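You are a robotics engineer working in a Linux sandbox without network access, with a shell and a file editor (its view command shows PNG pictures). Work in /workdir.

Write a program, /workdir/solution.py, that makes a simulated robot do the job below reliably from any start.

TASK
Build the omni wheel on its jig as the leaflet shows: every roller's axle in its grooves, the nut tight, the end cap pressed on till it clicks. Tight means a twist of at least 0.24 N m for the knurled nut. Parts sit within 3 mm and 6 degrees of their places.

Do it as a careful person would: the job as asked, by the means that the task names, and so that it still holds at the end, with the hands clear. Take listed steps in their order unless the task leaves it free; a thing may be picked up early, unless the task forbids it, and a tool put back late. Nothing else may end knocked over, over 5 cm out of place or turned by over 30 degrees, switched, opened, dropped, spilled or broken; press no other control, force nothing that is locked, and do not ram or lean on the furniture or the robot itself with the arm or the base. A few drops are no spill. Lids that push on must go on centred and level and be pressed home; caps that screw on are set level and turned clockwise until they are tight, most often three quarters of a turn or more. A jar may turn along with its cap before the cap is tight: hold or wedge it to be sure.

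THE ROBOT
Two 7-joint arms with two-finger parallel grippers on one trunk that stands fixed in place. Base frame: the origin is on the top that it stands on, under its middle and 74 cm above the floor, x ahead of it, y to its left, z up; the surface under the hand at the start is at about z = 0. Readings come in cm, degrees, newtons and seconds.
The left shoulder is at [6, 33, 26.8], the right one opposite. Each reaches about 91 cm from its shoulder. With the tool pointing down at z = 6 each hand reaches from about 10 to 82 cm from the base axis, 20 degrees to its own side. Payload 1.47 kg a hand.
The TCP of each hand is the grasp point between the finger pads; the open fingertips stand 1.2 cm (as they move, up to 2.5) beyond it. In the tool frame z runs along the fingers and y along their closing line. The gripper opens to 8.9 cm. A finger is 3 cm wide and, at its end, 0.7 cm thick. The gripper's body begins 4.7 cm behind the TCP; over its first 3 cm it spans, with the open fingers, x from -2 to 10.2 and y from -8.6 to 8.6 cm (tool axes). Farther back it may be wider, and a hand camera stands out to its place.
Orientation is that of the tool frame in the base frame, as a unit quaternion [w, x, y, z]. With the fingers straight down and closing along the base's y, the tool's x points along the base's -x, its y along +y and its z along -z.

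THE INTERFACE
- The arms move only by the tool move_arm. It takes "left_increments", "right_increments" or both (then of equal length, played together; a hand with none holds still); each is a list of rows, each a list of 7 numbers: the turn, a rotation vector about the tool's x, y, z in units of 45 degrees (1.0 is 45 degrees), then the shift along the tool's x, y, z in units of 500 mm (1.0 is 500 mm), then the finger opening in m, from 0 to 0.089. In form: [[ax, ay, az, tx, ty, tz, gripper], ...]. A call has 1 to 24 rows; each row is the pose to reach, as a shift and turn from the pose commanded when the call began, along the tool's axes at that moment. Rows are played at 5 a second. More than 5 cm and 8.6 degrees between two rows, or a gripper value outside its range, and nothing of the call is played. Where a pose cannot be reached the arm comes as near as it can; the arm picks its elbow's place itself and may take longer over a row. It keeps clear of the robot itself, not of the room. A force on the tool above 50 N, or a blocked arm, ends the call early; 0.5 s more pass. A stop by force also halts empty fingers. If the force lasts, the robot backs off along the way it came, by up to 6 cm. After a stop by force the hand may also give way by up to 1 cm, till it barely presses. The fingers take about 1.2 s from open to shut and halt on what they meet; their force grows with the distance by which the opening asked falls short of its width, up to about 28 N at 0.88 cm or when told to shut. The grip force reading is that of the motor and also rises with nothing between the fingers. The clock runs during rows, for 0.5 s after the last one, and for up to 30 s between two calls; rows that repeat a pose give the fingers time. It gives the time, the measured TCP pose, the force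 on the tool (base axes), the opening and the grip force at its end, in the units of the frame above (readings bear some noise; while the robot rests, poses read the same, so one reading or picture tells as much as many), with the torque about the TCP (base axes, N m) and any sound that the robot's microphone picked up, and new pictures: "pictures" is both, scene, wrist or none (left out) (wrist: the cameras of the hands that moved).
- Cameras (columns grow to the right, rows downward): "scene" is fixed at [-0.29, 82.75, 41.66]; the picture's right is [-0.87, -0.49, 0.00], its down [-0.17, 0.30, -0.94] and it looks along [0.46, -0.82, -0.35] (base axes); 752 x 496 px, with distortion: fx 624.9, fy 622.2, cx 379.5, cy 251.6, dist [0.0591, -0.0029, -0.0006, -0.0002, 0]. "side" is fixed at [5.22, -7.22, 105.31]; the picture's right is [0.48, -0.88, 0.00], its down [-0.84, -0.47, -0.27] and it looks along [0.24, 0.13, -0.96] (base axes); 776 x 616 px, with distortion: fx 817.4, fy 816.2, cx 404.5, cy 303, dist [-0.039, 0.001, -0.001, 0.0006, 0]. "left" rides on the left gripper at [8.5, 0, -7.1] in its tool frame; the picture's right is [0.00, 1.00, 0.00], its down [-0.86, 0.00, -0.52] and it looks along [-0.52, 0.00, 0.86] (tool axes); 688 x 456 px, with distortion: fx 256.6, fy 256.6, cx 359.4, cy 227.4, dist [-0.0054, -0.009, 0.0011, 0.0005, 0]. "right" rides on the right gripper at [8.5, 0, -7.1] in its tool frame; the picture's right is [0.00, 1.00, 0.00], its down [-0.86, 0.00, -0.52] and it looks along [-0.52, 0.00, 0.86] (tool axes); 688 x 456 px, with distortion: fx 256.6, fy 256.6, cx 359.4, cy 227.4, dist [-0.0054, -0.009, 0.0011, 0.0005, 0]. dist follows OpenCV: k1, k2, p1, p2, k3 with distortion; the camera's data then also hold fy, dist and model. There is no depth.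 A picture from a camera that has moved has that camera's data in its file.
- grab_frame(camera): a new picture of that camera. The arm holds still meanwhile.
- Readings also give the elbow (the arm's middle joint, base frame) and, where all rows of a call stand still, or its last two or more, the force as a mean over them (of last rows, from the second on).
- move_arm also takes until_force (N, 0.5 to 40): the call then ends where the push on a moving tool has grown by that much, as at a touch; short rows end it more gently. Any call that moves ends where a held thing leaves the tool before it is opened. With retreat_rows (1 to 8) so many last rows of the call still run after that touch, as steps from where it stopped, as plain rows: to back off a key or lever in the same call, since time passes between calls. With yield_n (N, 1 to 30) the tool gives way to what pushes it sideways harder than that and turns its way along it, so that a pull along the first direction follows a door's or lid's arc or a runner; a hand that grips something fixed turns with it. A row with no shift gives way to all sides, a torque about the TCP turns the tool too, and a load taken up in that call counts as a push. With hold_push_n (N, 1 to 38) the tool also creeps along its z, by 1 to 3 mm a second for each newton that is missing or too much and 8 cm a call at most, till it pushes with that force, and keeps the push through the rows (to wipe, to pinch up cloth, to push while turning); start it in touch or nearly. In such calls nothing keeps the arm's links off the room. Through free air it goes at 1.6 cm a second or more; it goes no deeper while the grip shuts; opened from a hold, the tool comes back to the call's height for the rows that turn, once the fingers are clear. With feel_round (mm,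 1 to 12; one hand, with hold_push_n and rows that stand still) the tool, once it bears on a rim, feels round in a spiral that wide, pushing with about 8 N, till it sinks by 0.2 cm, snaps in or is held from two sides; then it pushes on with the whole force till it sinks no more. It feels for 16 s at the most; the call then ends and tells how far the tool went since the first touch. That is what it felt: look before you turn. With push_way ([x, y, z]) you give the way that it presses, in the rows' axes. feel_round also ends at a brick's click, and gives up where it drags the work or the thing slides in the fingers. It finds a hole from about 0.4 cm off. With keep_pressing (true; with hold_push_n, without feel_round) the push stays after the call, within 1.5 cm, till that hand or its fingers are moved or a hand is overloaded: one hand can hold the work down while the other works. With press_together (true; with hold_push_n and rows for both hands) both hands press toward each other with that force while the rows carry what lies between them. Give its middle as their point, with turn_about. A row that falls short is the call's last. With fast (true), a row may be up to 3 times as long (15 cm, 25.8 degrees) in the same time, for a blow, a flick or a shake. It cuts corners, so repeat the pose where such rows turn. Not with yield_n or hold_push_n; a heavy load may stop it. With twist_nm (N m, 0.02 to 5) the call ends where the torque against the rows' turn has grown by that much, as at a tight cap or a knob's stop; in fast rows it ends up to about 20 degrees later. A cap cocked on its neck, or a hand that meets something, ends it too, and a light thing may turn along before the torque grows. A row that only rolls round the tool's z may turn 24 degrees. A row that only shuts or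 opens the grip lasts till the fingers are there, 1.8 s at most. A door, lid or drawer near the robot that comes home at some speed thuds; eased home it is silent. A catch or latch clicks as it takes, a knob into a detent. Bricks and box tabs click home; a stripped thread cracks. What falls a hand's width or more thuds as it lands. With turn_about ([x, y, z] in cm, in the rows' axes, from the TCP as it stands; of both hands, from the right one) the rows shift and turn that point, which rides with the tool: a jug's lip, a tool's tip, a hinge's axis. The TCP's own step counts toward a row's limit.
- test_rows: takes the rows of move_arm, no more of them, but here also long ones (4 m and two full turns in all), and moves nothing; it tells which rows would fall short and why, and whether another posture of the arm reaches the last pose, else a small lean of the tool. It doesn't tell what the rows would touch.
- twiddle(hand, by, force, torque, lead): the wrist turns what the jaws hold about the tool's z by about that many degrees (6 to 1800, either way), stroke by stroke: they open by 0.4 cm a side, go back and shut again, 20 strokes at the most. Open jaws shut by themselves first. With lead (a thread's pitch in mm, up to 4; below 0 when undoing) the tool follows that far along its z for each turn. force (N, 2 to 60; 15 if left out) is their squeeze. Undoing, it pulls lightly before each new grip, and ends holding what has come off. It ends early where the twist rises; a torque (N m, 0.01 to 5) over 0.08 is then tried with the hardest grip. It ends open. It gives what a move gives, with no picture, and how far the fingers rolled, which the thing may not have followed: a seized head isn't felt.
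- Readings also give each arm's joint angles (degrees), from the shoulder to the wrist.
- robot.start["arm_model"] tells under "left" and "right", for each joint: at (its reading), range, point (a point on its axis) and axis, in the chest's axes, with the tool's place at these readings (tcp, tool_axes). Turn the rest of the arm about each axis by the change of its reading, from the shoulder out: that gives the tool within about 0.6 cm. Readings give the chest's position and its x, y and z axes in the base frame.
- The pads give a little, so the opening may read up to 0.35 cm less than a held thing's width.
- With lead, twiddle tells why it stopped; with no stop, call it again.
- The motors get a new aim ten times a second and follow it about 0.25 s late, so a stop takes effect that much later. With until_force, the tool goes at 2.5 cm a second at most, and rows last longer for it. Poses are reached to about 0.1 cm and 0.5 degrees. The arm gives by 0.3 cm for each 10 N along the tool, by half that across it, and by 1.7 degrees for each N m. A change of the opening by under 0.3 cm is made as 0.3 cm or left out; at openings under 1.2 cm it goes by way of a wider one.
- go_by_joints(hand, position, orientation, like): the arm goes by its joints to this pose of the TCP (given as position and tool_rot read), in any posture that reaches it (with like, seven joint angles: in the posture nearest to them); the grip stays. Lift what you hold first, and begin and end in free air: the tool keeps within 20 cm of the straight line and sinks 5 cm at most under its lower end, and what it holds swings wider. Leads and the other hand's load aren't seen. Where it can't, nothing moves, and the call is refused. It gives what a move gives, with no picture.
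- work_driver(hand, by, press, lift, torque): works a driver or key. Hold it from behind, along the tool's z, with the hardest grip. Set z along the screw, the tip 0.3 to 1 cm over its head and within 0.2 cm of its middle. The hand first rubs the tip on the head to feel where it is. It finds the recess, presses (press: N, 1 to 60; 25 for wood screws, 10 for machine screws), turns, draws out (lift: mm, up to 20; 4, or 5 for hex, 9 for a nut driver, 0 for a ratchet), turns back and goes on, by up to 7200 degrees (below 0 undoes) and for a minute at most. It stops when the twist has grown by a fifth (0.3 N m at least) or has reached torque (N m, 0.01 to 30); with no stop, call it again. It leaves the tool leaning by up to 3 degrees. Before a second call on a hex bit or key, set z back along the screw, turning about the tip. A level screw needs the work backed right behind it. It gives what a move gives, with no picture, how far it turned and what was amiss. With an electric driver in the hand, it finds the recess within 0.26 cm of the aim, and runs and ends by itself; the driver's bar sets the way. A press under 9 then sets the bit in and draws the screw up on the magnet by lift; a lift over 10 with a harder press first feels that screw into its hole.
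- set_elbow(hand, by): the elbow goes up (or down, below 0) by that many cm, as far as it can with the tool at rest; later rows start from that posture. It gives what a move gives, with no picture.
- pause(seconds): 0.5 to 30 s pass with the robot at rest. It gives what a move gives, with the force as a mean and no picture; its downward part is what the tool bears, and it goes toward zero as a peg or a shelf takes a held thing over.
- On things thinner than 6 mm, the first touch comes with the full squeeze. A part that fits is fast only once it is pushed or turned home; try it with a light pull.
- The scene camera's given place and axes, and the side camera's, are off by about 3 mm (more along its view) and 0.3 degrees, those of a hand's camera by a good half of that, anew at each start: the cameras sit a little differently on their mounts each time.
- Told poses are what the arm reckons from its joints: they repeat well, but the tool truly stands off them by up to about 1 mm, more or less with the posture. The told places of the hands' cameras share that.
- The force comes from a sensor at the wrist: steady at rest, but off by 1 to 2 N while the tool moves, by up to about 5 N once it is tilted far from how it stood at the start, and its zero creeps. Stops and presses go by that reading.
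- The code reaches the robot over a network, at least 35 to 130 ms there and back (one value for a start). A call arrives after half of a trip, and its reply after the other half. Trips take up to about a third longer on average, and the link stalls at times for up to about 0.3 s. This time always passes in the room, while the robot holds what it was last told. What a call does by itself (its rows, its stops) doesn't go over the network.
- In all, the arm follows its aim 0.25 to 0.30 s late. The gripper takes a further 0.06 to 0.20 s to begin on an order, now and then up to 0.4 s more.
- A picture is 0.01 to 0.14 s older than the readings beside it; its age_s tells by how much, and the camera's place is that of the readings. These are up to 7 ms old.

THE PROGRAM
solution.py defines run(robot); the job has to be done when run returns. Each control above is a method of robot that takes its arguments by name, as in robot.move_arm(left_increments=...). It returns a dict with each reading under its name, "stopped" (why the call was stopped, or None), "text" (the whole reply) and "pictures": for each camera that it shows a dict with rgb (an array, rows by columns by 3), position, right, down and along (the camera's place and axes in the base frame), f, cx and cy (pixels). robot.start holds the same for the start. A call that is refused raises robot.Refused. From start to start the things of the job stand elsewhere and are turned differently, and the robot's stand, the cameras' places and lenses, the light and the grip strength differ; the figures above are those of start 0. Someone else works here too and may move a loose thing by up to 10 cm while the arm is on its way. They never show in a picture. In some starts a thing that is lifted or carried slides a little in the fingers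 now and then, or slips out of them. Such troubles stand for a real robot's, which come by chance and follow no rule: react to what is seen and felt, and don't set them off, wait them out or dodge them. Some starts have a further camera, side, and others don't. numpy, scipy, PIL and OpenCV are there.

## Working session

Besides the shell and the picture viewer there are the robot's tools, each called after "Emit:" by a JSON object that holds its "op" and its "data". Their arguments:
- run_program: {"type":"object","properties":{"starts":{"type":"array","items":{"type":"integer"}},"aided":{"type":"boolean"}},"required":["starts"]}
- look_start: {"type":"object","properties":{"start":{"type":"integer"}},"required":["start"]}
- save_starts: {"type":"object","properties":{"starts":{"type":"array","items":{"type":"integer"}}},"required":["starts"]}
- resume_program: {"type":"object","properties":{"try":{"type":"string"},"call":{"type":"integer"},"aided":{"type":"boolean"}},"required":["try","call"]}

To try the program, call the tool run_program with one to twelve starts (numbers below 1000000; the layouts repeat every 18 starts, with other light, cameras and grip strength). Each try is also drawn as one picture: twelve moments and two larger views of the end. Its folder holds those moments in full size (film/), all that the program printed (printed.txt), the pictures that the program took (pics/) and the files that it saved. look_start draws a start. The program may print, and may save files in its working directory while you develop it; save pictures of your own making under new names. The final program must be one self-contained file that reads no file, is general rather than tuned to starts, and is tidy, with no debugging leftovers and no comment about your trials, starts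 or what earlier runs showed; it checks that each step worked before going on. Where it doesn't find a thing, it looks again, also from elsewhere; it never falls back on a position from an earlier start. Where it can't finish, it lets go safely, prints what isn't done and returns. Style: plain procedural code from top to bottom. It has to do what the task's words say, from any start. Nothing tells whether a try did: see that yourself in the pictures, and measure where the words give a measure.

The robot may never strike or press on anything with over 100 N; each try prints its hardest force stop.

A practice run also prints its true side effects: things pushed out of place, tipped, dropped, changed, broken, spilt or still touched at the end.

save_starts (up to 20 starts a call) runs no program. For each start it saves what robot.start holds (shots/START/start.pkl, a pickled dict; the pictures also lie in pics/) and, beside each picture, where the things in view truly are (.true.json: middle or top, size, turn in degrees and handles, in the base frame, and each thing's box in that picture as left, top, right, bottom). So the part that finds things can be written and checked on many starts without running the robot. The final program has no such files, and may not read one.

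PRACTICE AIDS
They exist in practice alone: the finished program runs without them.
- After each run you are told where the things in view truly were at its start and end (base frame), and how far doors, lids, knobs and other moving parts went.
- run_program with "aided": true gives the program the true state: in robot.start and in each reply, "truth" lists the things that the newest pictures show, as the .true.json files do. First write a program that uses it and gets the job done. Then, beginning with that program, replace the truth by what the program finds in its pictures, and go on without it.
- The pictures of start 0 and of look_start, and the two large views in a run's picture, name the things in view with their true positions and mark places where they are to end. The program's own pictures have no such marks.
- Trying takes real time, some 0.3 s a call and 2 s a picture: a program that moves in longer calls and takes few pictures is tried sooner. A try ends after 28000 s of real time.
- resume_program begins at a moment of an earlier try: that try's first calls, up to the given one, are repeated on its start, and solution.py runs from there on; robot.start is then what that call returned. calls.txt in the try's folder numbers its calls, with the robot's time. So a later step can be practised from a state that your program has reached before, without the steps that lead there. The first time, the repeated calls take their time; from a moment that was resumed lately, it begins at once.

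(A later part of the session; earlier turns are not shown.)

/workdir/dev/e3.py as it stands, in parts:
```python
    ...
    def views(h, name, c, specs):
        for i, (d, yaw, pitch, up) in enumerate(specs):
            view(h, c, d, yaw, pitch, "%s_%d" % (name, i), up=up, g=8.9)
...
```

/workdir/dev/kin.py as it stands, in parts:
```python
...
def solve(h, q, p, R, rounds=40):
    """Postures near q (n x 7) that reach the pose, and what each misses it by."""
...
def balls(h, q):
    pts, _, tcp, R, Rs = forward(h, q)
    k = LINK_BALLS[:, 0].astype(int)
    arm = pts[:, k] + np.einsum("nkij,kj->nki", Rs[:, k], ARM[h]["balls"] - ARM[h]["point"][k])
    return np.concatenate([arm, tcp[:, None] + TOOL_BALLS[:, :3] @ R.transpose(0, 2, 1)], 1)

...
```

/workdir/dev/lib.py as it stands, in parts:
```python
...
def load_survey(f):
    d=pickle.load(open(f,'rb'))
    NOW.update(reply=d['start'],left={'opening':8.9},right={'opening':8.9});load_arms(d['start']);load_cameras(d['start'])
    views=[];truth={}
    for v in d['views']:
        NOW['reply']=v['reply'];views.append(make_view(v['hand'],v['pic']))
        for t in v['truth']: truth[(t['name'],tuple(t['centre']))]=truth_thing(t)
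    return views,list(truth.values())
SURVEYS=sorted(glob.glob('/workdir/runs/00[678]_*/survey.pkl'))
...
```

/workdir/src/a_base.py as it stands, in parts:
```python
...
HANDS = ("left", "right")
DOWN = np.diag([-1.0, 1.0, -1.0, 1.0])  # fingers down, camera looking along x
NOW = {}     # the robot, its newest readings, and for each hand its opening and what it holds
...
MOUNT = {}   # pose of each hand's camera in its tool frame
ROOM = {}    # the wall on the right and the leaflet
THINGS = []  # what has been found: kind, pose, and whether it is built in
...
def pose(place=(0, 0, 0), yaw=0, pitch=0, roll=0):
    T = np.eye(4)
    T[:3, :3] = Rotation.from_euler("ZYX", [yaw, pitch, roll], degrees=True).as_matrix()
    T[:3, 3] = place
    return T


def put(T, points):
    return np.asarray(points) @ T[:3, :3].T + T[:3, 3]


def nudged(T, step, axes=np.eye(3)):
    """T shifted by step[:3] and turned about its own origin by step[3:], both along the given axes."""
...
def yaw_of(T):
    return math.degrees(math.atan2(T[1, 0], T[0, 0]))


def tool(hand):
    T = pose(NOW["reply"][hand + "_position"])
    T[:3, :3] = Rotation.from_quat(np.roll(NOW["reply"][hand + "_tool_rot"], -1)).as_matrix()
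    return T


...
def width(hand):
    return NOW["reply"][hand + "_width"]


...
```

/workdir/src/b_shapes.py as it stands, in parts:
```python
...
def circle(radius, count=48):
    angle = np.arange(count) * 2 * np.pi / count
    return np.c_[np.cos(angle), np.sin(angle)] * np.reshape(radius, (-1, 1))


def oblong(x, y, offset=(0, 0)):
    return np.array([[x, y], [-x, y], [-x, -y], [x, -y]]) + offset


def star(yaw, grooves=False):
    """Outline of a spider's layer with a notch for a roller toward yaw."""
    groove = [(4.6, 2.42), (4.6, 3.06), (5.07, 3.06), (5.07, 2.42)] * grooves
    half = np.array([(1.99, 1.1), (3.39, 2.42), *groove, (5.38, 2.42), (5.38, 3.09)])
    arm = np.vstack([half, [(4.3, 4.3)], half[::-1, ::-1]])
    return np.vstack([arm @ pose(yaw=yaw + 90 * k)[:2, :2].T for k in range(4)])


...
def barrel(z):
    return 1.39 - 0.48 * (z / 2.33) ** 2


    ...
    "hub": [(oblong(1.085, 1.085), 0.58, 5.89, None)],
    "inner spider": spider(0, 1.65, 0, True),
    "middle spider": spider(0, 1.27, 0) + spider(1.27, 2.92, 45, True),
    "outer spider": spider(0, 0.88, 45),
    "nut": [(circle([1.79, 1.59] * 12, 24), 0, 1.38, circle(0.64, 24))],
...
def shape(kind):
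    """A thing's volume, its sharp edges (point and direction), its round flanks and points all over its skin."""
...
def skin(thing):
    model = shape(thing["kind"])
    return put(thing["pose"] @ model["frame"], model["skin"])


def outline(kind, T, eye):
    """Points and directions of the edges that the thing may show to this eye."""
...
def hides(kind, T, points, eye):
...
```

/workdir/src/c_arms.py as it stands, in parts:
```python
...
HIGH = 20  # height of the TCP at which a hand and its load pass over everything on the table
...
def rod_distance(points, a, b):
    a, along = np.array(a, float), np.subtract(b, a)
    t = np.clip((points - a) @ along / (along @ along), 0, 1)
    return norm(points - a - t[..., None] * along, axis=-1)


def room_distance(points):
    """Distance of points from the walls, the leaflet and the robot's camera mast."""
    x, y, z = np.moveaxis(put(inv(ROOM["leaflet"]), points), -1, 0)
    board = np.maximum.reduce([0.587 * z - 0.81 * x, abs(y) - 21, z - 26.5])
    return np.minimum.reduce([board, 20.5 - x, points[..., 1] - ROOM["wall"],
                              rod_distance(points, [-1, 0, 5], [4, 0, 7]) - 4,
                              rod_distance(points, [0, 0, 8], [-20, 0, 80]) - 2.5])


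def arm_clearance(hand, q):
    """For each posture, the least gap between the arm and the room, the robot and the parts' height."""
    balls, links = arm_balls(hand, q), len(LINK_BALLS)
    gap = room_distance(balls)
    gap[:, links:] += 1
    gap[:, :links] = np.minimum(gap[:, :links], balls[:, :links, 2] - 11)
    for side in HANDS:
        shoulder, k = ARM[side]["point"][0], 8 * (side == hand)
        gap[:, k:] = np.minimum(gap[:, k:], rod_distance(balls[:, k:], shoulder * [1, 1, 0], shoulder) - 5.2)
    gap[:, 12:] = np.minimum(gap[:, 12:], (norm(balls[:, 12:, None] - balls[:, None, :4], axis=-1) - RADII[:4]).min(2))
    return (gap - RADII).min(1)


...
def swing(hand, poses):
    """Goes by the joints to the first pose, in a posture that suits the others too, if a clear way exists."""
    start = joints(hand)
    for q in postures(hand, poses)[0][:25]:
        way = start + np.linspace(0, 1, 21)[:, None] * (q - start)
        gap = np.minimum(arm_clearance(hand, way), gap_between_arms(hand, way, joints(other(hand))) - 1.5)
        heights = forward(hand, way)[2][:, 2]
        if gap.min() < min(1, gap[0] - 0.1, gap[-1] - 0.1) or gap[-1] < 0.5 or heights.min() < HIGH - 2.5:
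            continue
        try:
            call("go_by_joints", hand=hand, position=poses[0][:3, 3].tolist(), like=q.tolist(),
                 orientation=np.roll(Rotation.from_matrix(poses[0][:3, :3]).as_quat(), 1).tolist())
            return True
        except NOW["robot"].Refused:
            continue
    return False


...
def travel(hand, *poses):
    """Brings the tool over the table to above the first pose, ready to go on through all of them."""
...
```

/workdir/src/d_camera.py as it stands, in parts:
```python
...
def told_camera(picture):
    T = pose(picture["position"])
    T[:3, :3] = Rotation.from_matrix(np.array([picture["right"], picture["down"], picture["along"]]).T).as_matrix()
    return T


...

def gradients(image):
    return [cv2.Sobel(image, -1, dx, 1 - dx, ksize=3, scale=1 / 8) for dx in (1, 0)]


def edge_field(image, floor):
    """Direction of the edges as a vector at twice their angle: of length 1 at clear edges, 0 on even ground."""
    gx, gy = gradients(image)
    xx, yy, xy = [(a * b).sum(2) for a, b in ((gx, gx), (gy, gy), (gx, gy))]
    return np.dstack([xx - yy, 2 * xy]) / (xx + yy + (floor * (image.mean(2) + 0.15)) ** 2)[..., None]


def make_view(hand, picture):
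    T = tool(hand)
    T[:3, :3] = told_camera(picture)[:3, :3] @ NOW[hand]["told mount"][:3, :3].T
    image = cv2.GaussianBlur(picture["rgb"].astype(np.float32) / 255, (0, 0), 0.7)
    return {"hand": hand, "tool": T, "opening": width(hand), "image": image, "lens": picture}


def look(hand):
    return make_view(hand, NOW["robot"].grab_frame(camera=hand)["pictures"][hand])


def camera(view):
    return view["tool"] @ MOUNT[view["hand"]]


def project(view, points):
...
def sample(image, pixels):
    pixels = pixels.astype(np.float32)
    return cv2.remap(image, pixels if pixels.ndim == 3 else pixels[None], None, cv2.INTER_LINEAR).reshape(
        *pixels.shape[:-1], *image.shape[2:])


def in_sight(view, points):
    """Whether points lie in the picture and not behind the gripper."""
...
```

View /workdir/pics/a.png

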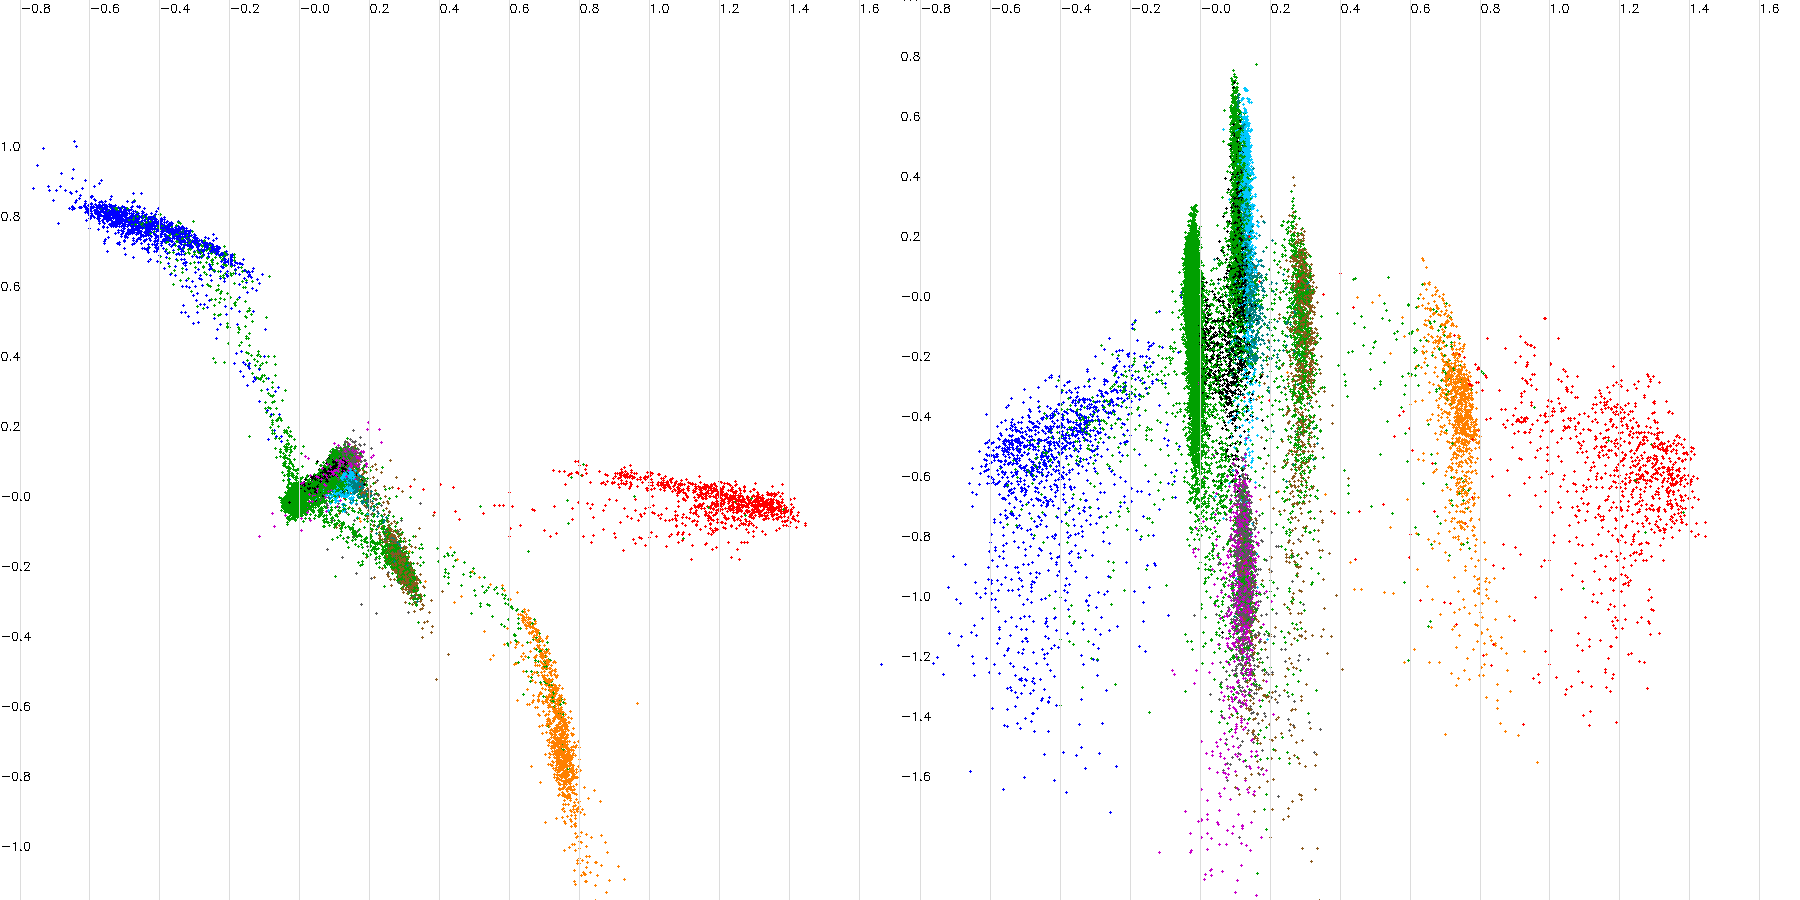

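```bash
cd /workdir; python3 - <<'E'
s=open('src/d_camera.py').read()
s=s.replace('''def make_view(hand, picture):
    T = tool(hand)
    T[:3, :3] = told_camera(picture)[:3, :3] @ NOW[hand]["told mount"][:3, :3].T
    image = cv2.GaussianBlur(picture["rgb"].astype(np.float32) / 255, (0, 0), 0.7)
    return {"hand": hand, "tool": T, "opening": width(hand), "image": image, "lens": picture}
''','''def between(values, low, high, soft):
    return np.clip(np.minimum(values - low, high - values) / soft + 0.5, 0, 1)


def colour_maps(hand, image):
    """How well each pixel fits each colour, judged against the table as this hand's camera first saw it."""
    level = np.log(image + 0.03)
    red, blue, light = level[..., 0] - level[..., 1], level[..., 2] - level[..., 1], level.mean(2)
    if "table" not in NOW[hand]:
        counts, bins = np.histogram(red[:len(red) // 2], 100, (-0.5, 0.5))
        table = abs(red - bins[counts.argmax()] - 0.005) < 0.03
        NOW[hand]["table"] = [np.median(channel[table]) for channel in (red, blue, light)]
    red, blue = red - NOW[hand]["table"][0], blue - NOW[hand]["table"][1]
    table = between(red, -0.1, 0.065, 0.04) * between(blue, -0.12, 0.12, 0.05)
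    light = light - (np.median(light[table > 0.9]) if table.mean() > 0.05 else NOW[hand]["table"][2])
    neutral = between(red, 0.065, 0.24, 0.04) * between(blue, -0.06, 0.3, 0.05)
    return {"table": table, "grey": neutral * between(light, -0.55, 9, 0.2), "dark": neutral * between(light, -9, -0.42, 0.2),
            "wood": between(red, 0.21, 0.5, 0.05) * between(blue, -0.5, -0.04, 0.05), "blue": between(blue, 0.38, 9, 0.2),
            "orange": between(red, 0.48, 1.1, 0.1) * between(blue, -9, -0.22, 0.1),
            "red": between(red, 0.55, 9, 0.2) * between(blue, -0.22, 0.3, 0.1)}


def make_view(hand, picture):
    T = tool(hand)
    T[:3, :3] = told_camera(picture)[:3, :3] @ NOW[hand]["told mount"][:3, :3].T
    image = cv2.GaussianBlur(picture["rgb"].astype(np.float32) / 255, (0, 0), 0.7)
    return {"hand": hand, "tool": T, "opening": width(hand), "lens": picture, "image": image,
            "gradients": gradients(image), "colours": colour_maps(hand, image)}
''')
open('src/d_camera.py','w').write(s)
E
cat > src/e_fit.py <<'E'
# ---------------------------------------------------------------- fitting shapes to pictures

COLOUR = {"jig": "grey", "hub": "grey", "inner spider": "blue", "middle spider": "grey", "outer spider": "orange",
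          "roller": "dark", "washer": "grey", "nut": "dark", "cap": "red", "tray": "wood", "rest": "wood"}


def visible(thing, view, points, others):
    eye, seen = camera(view)[:3, 3], in_sight(view, points)
    for blocker in [thing] + [t for t in others if t is not thing and norm(t["pose"][:3, 3] - thing["pose"][:3, 3]) < 16]:
        seen[seen] = ~hides(blocker["kind"], blocker["pose"], points[seen], eye)
    return seen


def visible_edges(thing, view, others):
    """Pairs of close points along the edges that the view shows of a thing, in the thing's own frame."""
    points, along = outline(thing["kind"], thing["pose"], camera(view)[:3, 3])
    seen = visible(thing, view, points, others)
    return put(inv(thing["pose"]), np.stack([points, points + 0.2 * along])[:, seen])


def edges_in_picture(view, T, pairs):
    """Pixels, normals and weights of edge points."""
    pixels, ahead = project(view, put(T, pairs))
    length = norm(ahead - pixels, axis=1) + 1e-6
    return pixels, (ahead - pixels)[:, ::-1] * [-1, 1] / length[:, None], np.minimum(length / 3, 1)


def nearest_edges(view, colour, pixels, normals, span):
    """How far along its normal each pixel is from a like edge of the picture, and whether there is one."""
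    offsets = np.linspace(-span, span, int(5 * span) + 3)
    spots = pixels[:, None] + offsets[:, None] * normals[:, None]
    gx, gy = [sample(g, spots) for g in view["gradients"]]
    nx, ny = normals.T[:, :, None, None]
    across, along = norm(gx * nx + gy * ny, axis=2), norm(gy * nx - gx * ny, axis=2)
    contrast = across / (sample(view["image"], spots).mean(2) + 0.15)
    side = np.maximum(*[sample(view["colours"][colour], spots + s * normals[:, None]) for s in (-2, 2)])
    merit = np.sqrt(contrast) * (side + 0.3) * np.exp(-offsets ** 2 / (0.7 * span ** 2))
    merit *= (contrast > 0.025) & (along < 0.5 * across)
    merit = merit[:, 1:-1] * (across[:, 1:-1] > across[:, :-2]) * (across[:, 1:-1] >= across[:, 2:])
    rows, k = np.arange(len(pixels)), merit.argmax(1) + 1
    wide = max(1, round(0.8 / (offsets[1] - offsets[0])))
    a, b, c = [across[rows, np.clip(k + d, 0, len(offsets) - 1)] for d in (-wide, 0, wide)]
    shift = np.clip(0.5 * (a - c) / np.minimum(a - 2 * b + c, -1e-9), -0.6, 0.6)
    return offsets[k] + shift * wide * (offsets[1] - offsets[0]), merit.max(1) > 0


def pixel_rates(view, points, centre, axes):
    """How the pixels of points move for each of the six steps of nudged() about a centre."""
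    rate = np.stack([project(view, points + d) - project(view, points - d) for d in 0.01 * np.eye(3)], -1) / 0.02
    return np.concatenate([rate @ axes, np.radians(np.cross((points - centre)[:, None], rate)) @ axes], -1)


def fit(things, views, slacks, others=(), axes=np.eye(3), error=0.3, calibrate=False):
    """Fits the things' poses to the views. slacks: how far each may be off in the six steps of nudged();
    error: how far their edges may be off now. With calibrate, the camera's mount is fitted as well."""
    hand, count = views[0]["hand"], len(things)
    slack = np.r_[np.ravel(slacks), np.array([0.3, 0.3, 0.3, 0.4, 0.4, 0.4]) * calibrate] + 1e-5
    steps, starts, mount = np.zeros(6 * count + 6), [t["pose"] for t in things], MOUNT[hand]
    for stage, share in enumerate([1, 1, 0.7, 0.5, 0.3, 0.2, 0, 0]):
        if stage in (0, 4):
            pairs = [[visible_edges(t, view, [*things, *others]) for view in views] for t in things]
        H, g = np.diag(slack ** -2), -steps / slack ** 2
        for (i, thing), (j, view) in itertools.product(enumerate(things), enumerate(views)):
            if pairs[i][j].shape[1] < 8:
                continue
            eye, points = camera(view), put(thing["pose"], pairs[i][j][0])
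            span = max(1.6, share * error * view["lens"]["f"] / norm(thing["pose"][:3, 3] - eye[:3, 3]))
            pixels, normals, weight = edges_in_picture(view, thing["pose"], pairs[i][j])
            miss, found = nearest_edges(view, COLOUR[thing["kind"]], pixels, normals, span)
            J = np.zeros((len(miss), len(steps)))
            J[:, 6 * i:6 * i + 6] = np.einsum("nk,nkj->nj", normals, pixel_rates(view, points, thing["pose"][:3, 3], axes))
            if calibrate:
                J[:, -6:] = -np.einsum("nk,nkj->nj", normals, pixel_rates(view, points, eye[:3, 3], eye[:3, :3]))
            weight = weight * found / (1 + (miss / (span / 3)) ** 2) / math.sqrt(1 + weight.sum() / 10) / 0.35 ** 2
            H, g = H + J.T @ (J * weight[:, None]), g + J.T @ (miss * weight)
        steps += np.linalg.solve(H, g)
        for i, thing in enumerate(things):
            thing["pose"] = nudged(starts[i], steps[6 * i:6 * i + 6], axes)
        MOUNT[hand] = nudged(mount, steps[-6:], mount[:3, :3])


def agreement(thing, views, others=()):
    """From 0 to 1: how far the views show the thing's edges and its colour where its pose puts them."""
    colour, sums = COLOUR[thing["kind"]], np.zeros(4)
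    for view in views:
        pairs, points = visible_edges(thing, view, others), skin(thing)
        points = points[::1 + len(points) // 500]
        points = points[visible(thing, view, points + 0.012 * (camera(view)[:3, 3] - points), others)]
        if pairs.shape[1] and len(points):
            pixels, normals, weight = edges_in_picture(view, thing["pose"], pairs)
            miss, found = nearest_edges(view, colour, pixels, normals, 2)
            tint = sample(view["colours"][colour], project(view, points)).mean()
            sums += [weight @ (found * between(miss, -1.1, 1.1, 0.6)), weight.sum(), tint * weight.sum(), 1]
    return sums[0] / (sums[1] + 3) * min(1, sums[2] / (sums[1] + 1e-6) / 0.5)


# ---------------------------------------------------------------- finding things on the table

PIXEL = 0.2
BARREL = np.array([(s * z, s * barrel(z)) for s in (1, -1) for z in np.linspace(-2.33, 2.33, 9)])
# Faces seen from above (height, outlines), the turn after which they repeat, and the height of the thing's origin.
FACES = {
    "jig": ([(0.81, [oblong(5.37, 5.37)])], 90, 0),
    "hub": ([(0.58, [circle(2.3)]), (5.89, [circle(1.2)]), (9.06, [circle(0.5)])], 5, 0),
    "inner spider": ([(1.65, [star(0), oblong(1.14, 1.14)])], 90, 0),
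    "middle spider": ([(2.92, [star(45), oblong(1.14, 1.14)])], 90, 0),
    "outer spider": ([(0.88, [star(45), oblong(1.14, 1.14)])], 90, 0),
    "roller": ([(1.7, [BARREL])], 180, 1.7),
    "washer": ([(1.4, [circle(1.9), circle(0.6)])], 5, 1.0),
    "nut": ([(1.1, [circle(1.72)])], 5, 0),
    "cap": ([(0.9, [circle(1.1)])], 5, 0),
    "tray": ([(1.5, [oblong(9.2, 3.2)])], 180, 0),
}


def plan_view(views, colour, height, low, high):
    """The views laid onto a level plane: a map of one colour, and the edge field."""
    xs, ys = [np.arange(a, b, PIXEL) for a, b in zip(low, high)]
    grid = np.dstack([*np.meshgrid(xs, ys), np.full((len(ys), len(xs)), height)])
    maps, total = np.zeros(grid.shape, np.float32), 1e-3
    for view in views:
        coarse, eye = cv2.resize(grid, None, fx=0.25, fy=0.25), camera(view)[:3, 3]
        weight = cv2.erode(in_sight(view, coarse).astype(np.float32), np.ones((3, 3)))
        weight *= (20 * (eye[2] - height)) ** 2 / norm(coarse - eye, axis=2) ** 4
        weight, pixels = cv2.resize(weight, grid.shape[1::-1])[..., None], project(view, grid)
        maps += weight * np.dstack([sample(view["colours"][colour], pixels), edge_field(sample(view["image"], pixels), 0.06)])
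        total = total + weight
    return maps / total


def template(loops, yaw):
    """Weights that score a plan view for a face: its colour inside and not around it, and its edges."""
    half = int(max(norm(loop, axis=1).max() for loop in loops) / PIXEL) + 5
    loops = [np.round((loop @ pose(yaw=yaw)[:2, :2].T / PIXEL + half + 0.375) * 4).astype(np.int32) for loop in loops]
    mask = cv2.resize(cv2.fillPoly(np.zeros((8 * half + 4,) * 2, np.float32), loops, 1), (2 * half + 1,) * 2,
                      interpolation=cv2.INTER_AREA)
    ring = cv2.dilate(mask, np.ones((7, 7))) - mask
    field = edge_field(cv2.GaussianBlur(mask, (0, 0), 0.8)[..., None] / 10, 0.1)
    return np.dstack([mask / mask.sum() - 0.5 * ring / ring.sum(), field / norm(field, axis=2).sum()])


def candidates(kind, views, low, high, count, level=0):
    """The likeliest poses of a kind of thing within a rectangle of the table."""
    faces, period, origin = FACES[kind]
    low, high, yaws = np.subtract(low, 9), np.add(high, 9), np.arange(0, period, 10 if kind == "roller" else 5)
    scores = []
    for height, loops in faces:
        maps = plan_view(views, COLOUR[kind], height + level, low, high)
        scores.append([sum(cv2.filter2D(maps[..., c], -1, weights[..., c]) for c in range(3))
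                       for weights in [template(loops, yaw) for yaw in yaws]])
    scores = (np.mean(scores, 0) + np.min(scores, 0))[:, 45:-45, 45:-45] / 2
    best, found = scores.max(0), []
    while len(found) < count and best.max() > 0.25:
        row, column = np.unravel_index(best.argmax(), best.shape)
        place = [*(low + 9 + PIXEL * np.array([column, row])), origin + level]
        found.append({"kind": kind, "pose": pose(place, yaws[scores[:, row, column].argmax()]), "score": best.max()})
        cv2.circle(best, (int(column), int(row)), int((5 if kind == "tray" else 2) / PIXEL), 0, -1)
    return found


def refine(thing, views, error=0.4):
    """Fits a thing that lies loose and tells how well the views agree with it."""
    others = [t for t in THINGS if not t.get("held")]
    if thing["kind"] == "roller":
        fit([thing], views, [0.5, 0.5, 0.5, 0, 12, 10], others, pose(yaw=yaw_of(thing["pose"]))[:3, :3], error)
        return agreement(thing, views, others)
    trials = [{**thing, "pose": nudged(thing["pose"], [0, 0, 0, 0, 0, turn])}
              for turn in {"hub": range(0, 90, 15), "nut": (0, 15)}.get(thing["kind"], [0])]
    for trial in trials:
        fit([trial], views, [0.5, 0.5, 0, 0, 0, 8], others, error=error)
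        trial["merit"] = agreement(trial, views, others)
    best = max(trials, key=lambda t: t["merit"])
    thing["pose"] = best["pose"]
    return best["merit"]


E
cat > dev/c2.py <<'E'
exec(open('/workdir/dev/lib.py').read())
for f in SURVEYS[int(sys.argv[1]):int(sys.argv[2])]:
    t0=time.time();views,truth=load_survey(f);THINGS.clear();out=[]
    for kind in FACES:
        n={'roller':8,'tray':2}.get(kind,1)
        cs=candidates(kind,views,(-2,-55),(54,48),n+2)
        s=[]
        for c in cs:
            ts=[t for t in truth if t['kind']==kind]
            d=min([norm((t['pose']-c['pose'])[:2,3]) for t in ts]+[9])
            s.append('%s%.2f'%('*' if d<.8 else '',c['score']))
        out.append(kind[:5]+' '+' '.join(s[max(0,n-2):]))
    print(f[-18:-11],' | '.join(out),'%.0fs'%(time.time()-t0))
E
python3 dev/c2.py 0 18
```

```text
Traceback (most recent call last):
  File "/workdir/dev/c2.py", line 6, in <module>
    cs=candidates(kind,views,(-2,-55),(54,48),n+2)
  File "<string>", line 150, in candidates
  File "<string>", line 138, in template
  File "<string>", line 22, in edge_field
numpy.exceptions.AxisError: axis 2 is out of bounds for array of dimension 2
```

```bash
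cd /workdir; sed -i 's|edge_field(cv2.GaussianBlur(mask, (0, 0), 0.8)\[..., None\] / 10, 0.1)|edge_field(np.dstack([cv2.GaussianBlur(mask, (0, 0), 0.8) / 10] * 3), 0.1)|' src/e_fit.py; python3 dev/c2.py 0 9 > /tmp/o1 & python3 dev/c2.py 9 18 > /tmp/o2; wait; cat /tmp/o1 /tmp/o2
```

```text
start18 jig 1.49 0.90 0.90 | hub *0.98 0.64 0.63 | inner *1.51 0.60 0.42 | middl *1.30 0.62 0.60 | outer *1.51 0.55 0.38 | rolle *1.30 *1.29 1.05 0.68 | washe *1.35 0.90 0.80 | nut *1.53 1.10 1.08 | cap *1.54 0.60 0.47 | tray 1.25 *1.14 0.90 0.79 13s
start19 jig 1.30 0.91 0.91 | hub *0.90 0.63 0.61 | inner *1.52 0.58 0.42 | middl *1.35 0.60 0.58 | outer *1.60 0.61 0.43 | rolle *1.45 *1.42 0.93 0.67 | washe *1.47 0.82 0.82 | nut *1.55 1.11 1.08 | cap *1.62 0.65 0.54 | tray *1.28 1.13 0.91 0.84 13s
start20 jig 1.17 0.92 0.89 | hub *0.82 0.64 0.61 | inner *1.48 0.57 0.41 | middl *1.33 0.60 0.57 | outer *1.57 0.53 0.38 | rolle *1.34 *1.22 0.93 0.72 | washe *1.30 0.82 0.81 | nut *1.38 1.02 1.02 | cap *1.44 0.62 0.45 | tray 1.24 *1.14 0.91 0.82 13s
start21 jig 1.42 0.89 0.89 | hub *1.01 0.66 0.65 | inner *1.48 0.55 0.43 | middl *1.39 0.61 0.60 | outer *1.61 0.59 0.45 | rolle *1.43 *1.40 0.92 0.81 | washe *1.45 0.81 0.80 | nut *1.53 1.10 1.08 | cap *1.66 0.64 0.54 | tray *1.30 *1.18 0.91 0.85 14s
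start22 jig 1.32 0.93 0.89 | hub *1.04 0.75 0.64 | inner *1.46 0.58 0.44 | middl *1.35 0.62 0.62 | outer *1.64 0.56 0.42 | rolle *1.38 *1.32 0.98 0.88 | washe *1.45 1.00 0.85 | nut *1.52 1.10 1.06 | cap *1.59 0.64 0.50 | tray 1.35 *1.06 0.86 0.86 14s
start23 jig 1.37 0.89 0.89 | hub *0.76 0.66 0.65 | inner *1.35 0.62 0.40 | middl *1.28 0.63 0.59 | outer *1.54 0.50 0.38 | rolle *1.35 *1.34 1.04 0.84 | washe *1.36 0.83 0.82 | nut *1.55 1.04 1.02 | cap *1.30 0.60 0.42 | tray *1.29 *1.19 0.87 0.84 13s
start24 jig 1.36 0.90 0.89 | hub *0.93 0.69 0.64 | inner *1.50 0.62 0.42 | middl *1.32 0.61 0.61 | outer *1.64 0.56 0.39 | rolle *1.39 *1.36 0.91 0.88 | washe *1.36 0.86 0.81 | nut *1.46 1.11 1.07 | cap *1.51 0.64 0.50 | tray 1.26 *1.12 0.90 0.76 13s
start25 jig 1.39 0.91 0.90 | hub *0.90 0.68 0.64 | inner *1.43 0.55 0.45 | middl *1.28 0.60 0.60 | outer *1.52 0.59 0.39 | rolle *1.27 *1.19 0.98 0.87 | washe *1.37 0.91 0.83 | nut *1.49 1.08 1.05 | cap *1.49 0.58 0.55 | tray *1.36 *1.16 0.87 0.85 13s
start26 jig 1.41 0.92 0.89 | hub *0.98 0.77 0.64 | inner *1.42 0.59 0.44 | middl *1.31 0.62 0.60 | outer *1.64 0.65 0.41 | rolle *1.30 *1.29 0.90 0.83 | washe *1.39 0.88 0.83 | nut *1.38 1.11 1.08 | cap *1.61 0.73 0.68 | tray 1.37 *1.17 0.88 0.87 12s
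start27 jig 1.39 0.90 0.90 | hub *0.82 0.64 0.64 | inner *1.48 0.58 0.43 | middl *1.37 0.61 0.60 | outer *1.62 0.60 0.41 | rolle *1.37 *1.32 0.91 0.83 | washe *1.45 0.91 0.82 | nut *1.56 1.10 1.05 | cap *1.67 0.62 0.53 | tray *1.19 *1.15 0.92 0.79 13s
start28 jig 1.25 0.90 0.89 | hub *0.81 0.66 0.66 | inner *1.36 0.55 0.44 | middl *1.25 0.62 0.61 | outer *1.50 0.62 0.40 | rolle *1.35 *1.30 0.89 0.81 | washe *1.33 0.82 0.80 | nut *1.44 1.07 1.04 | cap *1.54 0.60 0.56 | tray 1.16 *1.08 0.79 0.77 12s
start29 jig 1.53 0.90 0.90 | hub *0.99 0.65 0.65 | inner *1.52 0.54 0.41 | middl *1.37 0.61 0.60 | outer *1.62 0.60 0.40 | rolle *1.40 *1.36 0.93 0.91 | washe *1.42 0.91 0.83 | nut *1.51 1.15 1.07 | cap *1.62 0.62 0.52 | tray 1.30 *1.21 0.84 0.82 14s
start30 jig 1.43 0.90 0.89 | hub *0.95 0.67 0.64 | inner *1.48 0.56 0.42 | middl *1.37 0.61 0.61 | outer *1.63 0.58 0.41 | rolle *1.39 *1.34 0.94 0.89 | washe *1.39 0.88 0.84 | nut *1.47 1.05 1.01 | cap *1.58 0.65 0.52 | tray *1.28 1.12 0.87 0.87 14s
start31 jig 1.49 0.92 0.91 | hub *1.02 0.63 0.61 | inner *1.46 0.54 0.44 | middl *1.38 0.61 0.61 | outer *1.54 0.54 0.40 | rolle *1.45 *1.44 0.97 0.81 | washe *1.55 0.87 0.80 | nut *1.54 1.08 1.06 | cap *1.63 0.79 0.70 | tray *1.25 1.02 0.87 0.80 14s
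start32 jig 1.48 0.91 0.90 | hub *0.79 0.69 0.67 | inner *1.48 0.51 0.47 | middl *1.35 0.60 0.60 | outer *1.55 0.60 0.42 | rolle *1.45 *1.44 0.93 0.89 | washe *1.43 0.82 0.82 | nut *1.54 1.09 1.04 | cap *1.61 0.60 0.52 | tray *1.31 *1.11 0.92 0.85 13s
start33 jig 1.35 0.90 0.89 | hub *1.01 0.63 0.62 | inner *1.47 0.63 0.42 | middl *1.34 0.61 0.60 | outer *1.60 0.62 0.41 | rolle *1.42 *1.37 0.95 0.72 | washe *1.44 0.87 0.83 | nut *1.52 1.10 1.05 | cap *1.62 0.77 0.70 | tray 1.29 *1.02 0.89 0.78 14s
start34 jig 1.12 0.89 0.89 | hub *1.01 0.63 0.62 | inner *1.46 0.61 0.43 | middl *1.37 0.62 0.61 | outer *1.58 0.58 0.42 | rolle *1.37 *1.34 0.98 0.80 | washe *1.44 0.88 0.82 | nut *1.56 1.07 1.05 | cap *1.51 0.78 0.64 | tray *1.38 1.13 0.87 0.84 13s
start35 jig 1.20 0.90 0.90 | hub *0.98 0.66 0.66 | inner *1.54 0.58 0.43 | middl *1.35 0.63 0.61 | outer *1.65 0.56 0.39 | rolle *1.35 *1.30 0.95 0.86 | washe *1.38 0.97 0.83 | nut *1.45 1.02 0.99 | cap *1.57 0.64 0.48 | tray *1.33 *1.12 0.96 0.82 12s
```

```bash
cd /workdir; python3 - <<'E'
s=open('src/e_fit.py').read()
a=s.index('def fit(');b=s.index('def agreement')
s=s[:a]+'''def fit(groups, views, slack, others=(), axes=np.eye(3), error=0.3, calibrate=False):
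    """Fits groups of things, each moving as one, to the views. slack: how far they may be off in the six steps
    of nudged(); error: how far their edges may be off. With calibrate, the camera's mount is fitted as well."""
    hand, things = views[0]["hand"], [(6 * i, thing, thing["pose"]) for i, group in enumerate(groups) for thing in group]
    slack = np.r_[np.tile(slack, len(groups)), np.array([0.3, 0.3, 0.3, 0.4, 0.4, 0.4]) * calibrate] + 1e-5
    steps, mount, others = np.zeros(len(slack)), MOUNT[hand], [*others, *(thing for _, thing, _ in things)]
    for stage, share in enumerate([1, 1, 0.7, 0.5, 0.3, 0.2, 0, 0]):
        if stage in (0, 4):
            sights = [(i, thing, view, visible_edges(thing, view, others)) for i, thing, _ in things for view in views]
        H, g = np.diag(slack ** -2), -steps / slack ** 2
        for i, thing, view, pairs in sights:
            if pairs.shape[1] < 8:
                continue
            eye, T, points = camera(view), thing["pose"], put(thing["pose"], pairs[0])
            span = max(1.6, share * error * view["lens"]["f"] / norm(T[:3, 3] - eye[:3, 3]))
            pixels, normals, weight = edges_in_picture(view, T, pairs)
            miss, found = nearest_edges(view, COLOUR[thing["kind"]], pixels, normals, span)
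            J = np.zeros((len(miss), len(steps)))
            J[:, i:i + 6] = np.einsum("nk,nkj->nj", normals, pixel_rates(view, points, T[:3, 3], axes))
            if calibrate:
                J[:, -6:] = -np.einsum("nk,nkj->nj", normals, pixel_rates(view, points, eye[:3, 3], eye[:3, :3]))
            weight = weight * found / (1 + (miss / (span / 3)) ** 2) / math.sqrt(1 + weight.sum() / 10) / 0.35 ** 2
            H, g = H + J.T @ (J * weight[:, None]), g + J.T @ (miss * weight)
        steps += np.linalg.solve(H, g)
        for i, thing, start in things:
            thing["pose"] = nudged(start, steps[i:i + 6], axes)
        MOUNT[hand] = nudged(mount, steps[-6:], mount[:3, :3])


'''+s[b:]
s=s.replace('fit([thing], views, [0.5, 0.5, 0.5, 0, 12, 10]','fit([[thing]], views, [0.5, 0.5, 0.5, 0, 12, 10]').replace('fit([trial], views','fit([[trial]], views')
s=s.replace('others = [t for t in THINGS if not t.get("held")]','others = [t for t in THINGS if t is not thing]')
s=s.replace('''    for blocker in [thing] + [t for t in others if t is not thing and norm(t["pose"][:3, 3] - thing["pose"][:3, 3]) < 16]:
        seen[seen] = ~hides(blocker["kind"], blocker["pose"], points[seen], eye)
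''','''    for blocker in {id(t): t for t in [thing, *others]}.values():
        if rod_distance(blocker["pose"][:3, 3], thing["pose"][:3, 3], eye) < 14:
            seen[seen] = ~hides(blocker["kind"], blocker["pose"], points[seen], eye)
''')
s=s.replace('''    "tray": ([(1.5''','''    "rest": ([(1.0, [oblong(2.5, 0.8)])], 180, 0),
    "tray": ([(1.5''')
open('src/e_fit.py','w').write(s)
s=open('src/c_arms.py').read()
a=s.index('def room_distance');b=s.index('def arm_clearance')
s=s[:a]+'''def room_distance(points):
    """Distance of points from the walls, the leaflet and the robot's camera mast with its foot and plate."""
    x, y, z = np.moveaxis(put(inv(ROOM["leaflet"]), points), -1, 0)
    board = np.maximum.reduce([0.587 * z - 0.81 * x, abs(y) - 21, z - 26.5])
    foot = np.maximum(norm(points[..., :2] - [-0.6, 0], axis=-1) - 5.5, points[..., 2] - 8)
    plate = abs(points - [-3, 0, 9.7]) - [10, 2.5, 1.4]
    return np.minimum.reduce([board, 20.5 - x, points[..., 1] - ROOM["wall"], foot,
                              norm(np.maximum(plate, 0), axis=-1) + np.minimum(plate.max(-1), 0),
                              rod_distance(points, [-1, 0, 11], [-19, 0, 80]) - 2.3])


'''+s[b:]
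s=s.replace('''    gap[:, links:] += 1
''','''    gap[:, links:] += np.where(balls[:, -1:, 2] < HIGH - 3, 6, 1)
''')
s=s.replace('''    """For each posture, the least gap between the arm and the room, the robot and the parts' height."""''','''    """For each posture, the least gap between the arm and the room, the robot and the parts' height.
    Down among the parts the gripper is left to gripper_gap()."""''')
open('src/c_arms.py','w').write(s)
s=open('src/a_base.py').read()
s=s.replace('''    T = pose(NOW["reply"][hand + "_position"])''','''    T = pose(NOW["reply"][hand + "_position"] + NOW[hand]["offset"])''')
open('src/a_base.py','w').write(s)
s=open('src/c_arms.py').read()
s=s.replace('''position=poses[0][:3, 3].tolist(), like=q.tolist(),''','''position=(poses[0][:3, 3] - NOW[hand]["offset"]).tolist(), like=q.tolist(),''')
open('src/c_arms.py','w').write(s)
E
sed -i "s/left={'opening':8.9},right={'opening':8.9}/left={'opening':8.9,'offset':np.zeros(3)},right={'opening':8.9,'offset':np.zeros(3)}/" dev/lib.py
cat > src/f_survey.py <<'E'
# ---------------------------------------------------------------- survey

WANTED = {"jig": 1, "tray": 2, "inner spider": 1, "middle spider": 1, "outer spider": 1, "roller": 8,
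          "washer": 1, "rest": 1, "nut": 1, "cap": 1, "hub": 1}
SURE = 0.5  # agreement from which a thing counts as seen


def known(kind):
    return [thing for thing in THINGS if thing["kind"] == kind]


def apart(a, b):
    return norm(a["pose"][:2, 3] - b["pose"][:2, 3])


def survey_views(x, yaw):
    views = []
    for hand, y in zip(["left"] * 3 + ["right"] * 3, (5, 21, 37, -5, -20, -35)):
        if travel(hand, pose([x, y, 29], yaw, 26) @ DOWN):
            views.append(look(hand))
    return views


def measure_room(views):
    """Finds where the table ends at the wall on the right and at the leaflet's foot."""
    table = plan_view(views, "table", 0, (15, -85), (70, 45))[..., 0]
    rows = np.flatnonzero(table[:, :int(25 / PIXEL)].mean(1) > 0.5)
    strip = cv2.blur(table, (1, int(42 / PIXEL)), borderType=cv2.BORDER_REPLICATE)[int(65 / PIXEL):int(105 / PIXEL)]
    column = np.argmax(strip.min(0) < 0.1)
    row = strip[:, min(column + 3, strip.shape[1] - 1)].argmin()
    ROOM.update(wall=-85 + PIXEL * rows[0], leaflet=pose([15 + PIXEL * column - 0.4, -20 + PIXEL * row, 0]))


def detect(kind, views, low, high, count, level=0):
    """The things of a kind that the views show in a rectangle of the table, the surest first."""
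    found = []
    for thing in candidates(kind, views, low, high, count + 2, level):
        thing["merit"] = refine(thing, views)
        if thing["merit"] > SURE and room_distance(thing["pose"][:3, 3]) > 0 and all(apart(thing, t) > 1.5 for t in found):
            found.append(thing)
    return sorted(found, key=lambda thing: -thing["merit"] - thing["score"])[:count]


E
cat > dev/c3.py <<'E'
exec(open('/workdir/dev/lib.py').read())
for f in SURVEYS[int(sys.argv[1]):int(sys.argv[2])]:
    t0=time.time();views,truth=load_survey(f);THINGS.clear();out=[]
    measure_room(views)
    # calibrate on spiders
    for kind in ('jig','inner spider','middle spider','outer spider'):
        THINGS.extend(candidates(kind,views,(-2,-55),(54,48),1))
    for h in HANDS:
        fit([[t] for t in THINGS],[v for v in views if v['hand']==h],[.3,.3,0,0,0,3],error=.6,calibrate=True)
    jig=THINGS[0]['pose'][:2,3];THINGS.clear()
    for kind,n in WANTED.items():
        cs=candidates(kind,views,(-2,-55),(54,48),n+2)
        s=[]
        for c in cs:
            c['m']=refine(c,views)
        THINGS.extend(cs[:n])
        out.append(kind[:3]+' %.2f/%.2f'%(min(c['m'] for c in cs[:n]),max([c['m'] for c in cs[n:]]+[0])))
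        if kind=='roller':
            e=[min([(c['pose']-t['pose'])[:3,3] for t in truth if t['kind']==kind],key=norm) for c in cs[:n]]
            out.append(str(abs(np.array(e)).max(0)))
    print(f[-13:-11],jig.round(1),'%.1f'%(ROOM['wall']-jig[1]),(ROOM['leaflet'][:2,3]-jig).round(1),' '.join(out),'%.0fs'%(time.time()-t0))
E
export OMP_NUM_THREADS=1 OPENBLAS_NUM_THREADS=1; python3 dev/c3.py 0 9 > /tmp/o1 & python3 dev/c3.py 9 18 > /tmp/o2; wait; cat /tmp/o1 /tmp/o2
```

```text
18 [28.7  5.5] -59.5 [20.1  0.9] jig 0.71/0.26 tra 0.70/0.51 inn 0.66/0.00 mid 0.57/0.12 out 0.72/0.00 rol 0.58/0.15 [0.32 0.1  0.08] was 0.63/0.31 res 0.40/0.50 nut 0.47/0.17 cap 0.79/0.01 hub 0.67/0.25 33s
19 [28.9  0.5] -59.9 [19.7  0.3] jig 0.66/0.18 tra 0.69/0.47 inn 0.71/0.00 mid 0.64/0.15 out 0.81/0.00 rol 0.58/0.10 [0.17 0.13 0.13] was 0.76/0.27 res 0.29/0.58 nut 0.60/0.08 cap 0.85/0.01 hub 0.67/0.20 35s
20 [28.8  5.5] -59.3 [19.6 -0.1] jig 0.66/0.19 tra 0.76/0.56 inn 0.73/0.00 mid 0.68/0.15 out 0.83/0.00 rol 0.64/0.18 [0.2  0.04 0.14] was 0.78/0.23 res 0.27/0.22 nut 0.60/0.11 cap 0.88/0.01 hub 0.68/0.27 31s
21 [28.8  5.2] -59.6 [19.8 -0. ] jig 0.75/0.19 tra 0.76/0.54 inn 0.73/0.00 mid 0.71/0.10 out 0.82/0.00 rol 0.47/0.18 [0.1  0.38 0.45] was 0.64/0.26 res 0.41/0.59 nut 0.62/0.16 cap 0.84/0.00 hub 0.75/0.29 33s
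22 [29.   5.5] -59.7 [19.6 -0.3] jig 0.74/0.25 tra 0.77/0.53 inn 0.75/0.00 mid 0.67/0.14 out 0.84/0.00 rol 0.63/0.22 [0.06 0.08 0.12] was 0.79/0.36 res 0.61/0.53 nut 0.64/0.12 cap 0.86/0.00 hub 0.71/0.29 33s
23 [28.7  5.4] -59.6 [20.1  0. ] jig 0.65/0.16 tra 0.54/0.39 inn 0.58/0.00 mid 0.49/0.09 out 0.64/0.00 rol 0.39/0.18 [0.26 0.06 0.07] was 0.53/0.25 res 0.33/0.67 nut 0.46/0.12 cap 0.65/0.01 hub 0.53/0.27 31s
24 [28.8 -4.8] -59.6 [20.   0.2] jig 0.68/0.26 tra 0.62/0.47 inn 0.61/0.00 mid 0.56/0.10 out 0.69/0.00 rol 0.48/0.21 [0.17 0.33 0.52] was 0.68/0.32 res 0.51/0.58 nut 0.56/0.08 cap 0.82/0.00 hub 0.64/0.27 32s
25 [28.8  5.4] -59.2 [20.   0.2] jig 0.76/0.18 tra 0.62/0.47 inn 0.71/0.00 mid 0.66/0.14 out 0.84/0.12 rol 0.39/0.22 [0.15 0.12 0.07] was 0.71/0.31 res 0.42/0.47 nut 0.56/0.22 cap 0.79/0.00 hub 0.70/0.28 34s
26 [24.  -9.9] -59.7 [19.2 -5.9] jig 0.75/0.30 tra 0.71/0.51 inn 0.73/0.00 mid 0.67/0.12 out 0.84/0.11 rol 0.59/0.21 [0.11 0.42 0.22] was 0.77/0.82 res 0.24/0.53 nut 0.59/0.16 cap 0.76/0.10 hub 0.70/0.17 34s
27 [28.9  5.3] -59.9 [19.3  5.9] jig 0.74/0.16 tra 0.75/0.53 inn 0.73/0.00 mid 0.68/0.09 out 0.84/0.00 rol 0.61/0.20 [0.26 0.28 0.1 ] was 0.80/0.37 res 0.67/0.63 nut 0.68/0.14 cap 0.89/0.00 hub 0.73/0.32 33s
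28 [28.9  5.2] -60.0 [19.5 -0.4] jig 0.72/0.17 tra 0.60/0.46 inn 0.73/0.00 mid 0.69/0.16 out 0.83/0.00 rol 0.55/0.20 [0.2  0.3  0.17] was 0.57/0.21 res 0.25/0.55 nut 0.61/0.11 cap 0.79/0.01 hub 0.65/0.26 35s
29 [28.9  5.4] -59.6 [19.7 -0. ] jig 0.77/0.19 tra 0.79/0.52 inn 0.74/0.00 mid 0.71/0.10 out 0.86/0.00 rol 0.63/0.22 [0.13 0.1  0.22] was 0.68/0.32 res 0.16/0.58 nut 0.64/0.10 cap 0.83/0.00 hub 0.71/0.30 32s
30 [29.   5.3] -59.7 [19.8  0.1] jig 0.75/0.29 tra 0.70/0.51 inn 0.73/0.00 mid 0.67/0.10 out 0.82/0.00 rol 0.49/0.20 [0.09 0.23 0.2 ] was 0.76/0.31 res 0.30/0.42 nut 0.67/0.13 cap 0.83/0.00 hub 0.79/0.30 32s
31 [24.1  0.5] -59.5 [19.7  0.1] jig 0.70/0.33 tra 0.77/0.56 inn 0.68/0.00 mid 0.68/0.12 out 0.80/0.00 rol 0.59/0.11 [0.19 0.06 0.09] was 0.81/0.30 res 0.21/0.46 nut 0.56/0.08 cap 0.82/0.14 hub 0.73/0.10 32s
32 [28.9  5.5] -59.5 [19.9  6.7] jig 0.79/0.27 tra 0.77/0.55 inn 0.74/0.00 mid 0.69/0.10 out 0.85/0.00 rol 0.63/0.21 [0.09 0.15 0.11] was 0.75/0.35 res 0.54/0.33 nut 0.65/0.09 cap 0.86/0.00 hub 0.71/0.28 31s
33 [23.8  0.3] -59.9 [19.6 -1.7] jig 0.66/0.27 tra 0.72/0.49 inn 0.71/0.00 mid 0.68/0.09 out 0.84/0.00 rol 0.60/0.18 [0.24 0.18 0.09] was 0.76/0.30 res 0.25/0.49 nut 0.61/0.09 cap 0.83/0.15 hub 0.74/0.11 31s
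34 [23.7  0.5] -59.9 [19.7 -4.1] jig 0.62/0.16 tra 0.72/0.49 inn 0.71/0.00 mid 0.68/0.08 out 0.83/0.00 rol 0.45/0.16 [0.3  0.09 0.13] was 0.70/0.32 res 0.37/0.48 nut 0.56/0.10 cap 0.74/0.11 hub 0.70/0.14 33s
35 [28.8  5.6] -59.4 [19.8  0. ] jig 0.72/0.18 tra 0.74/0.51 inn 0.74/0.00 mid 0.68/0.16 out 0.82/0.00 rol 0.62/0.21 [0.21 0.18 0.16] was 0.72/0.38 res 0.39/0.37 nut 0.71/0.15 cap 0.88/0.00 hub 0.75/0.31 31s
```

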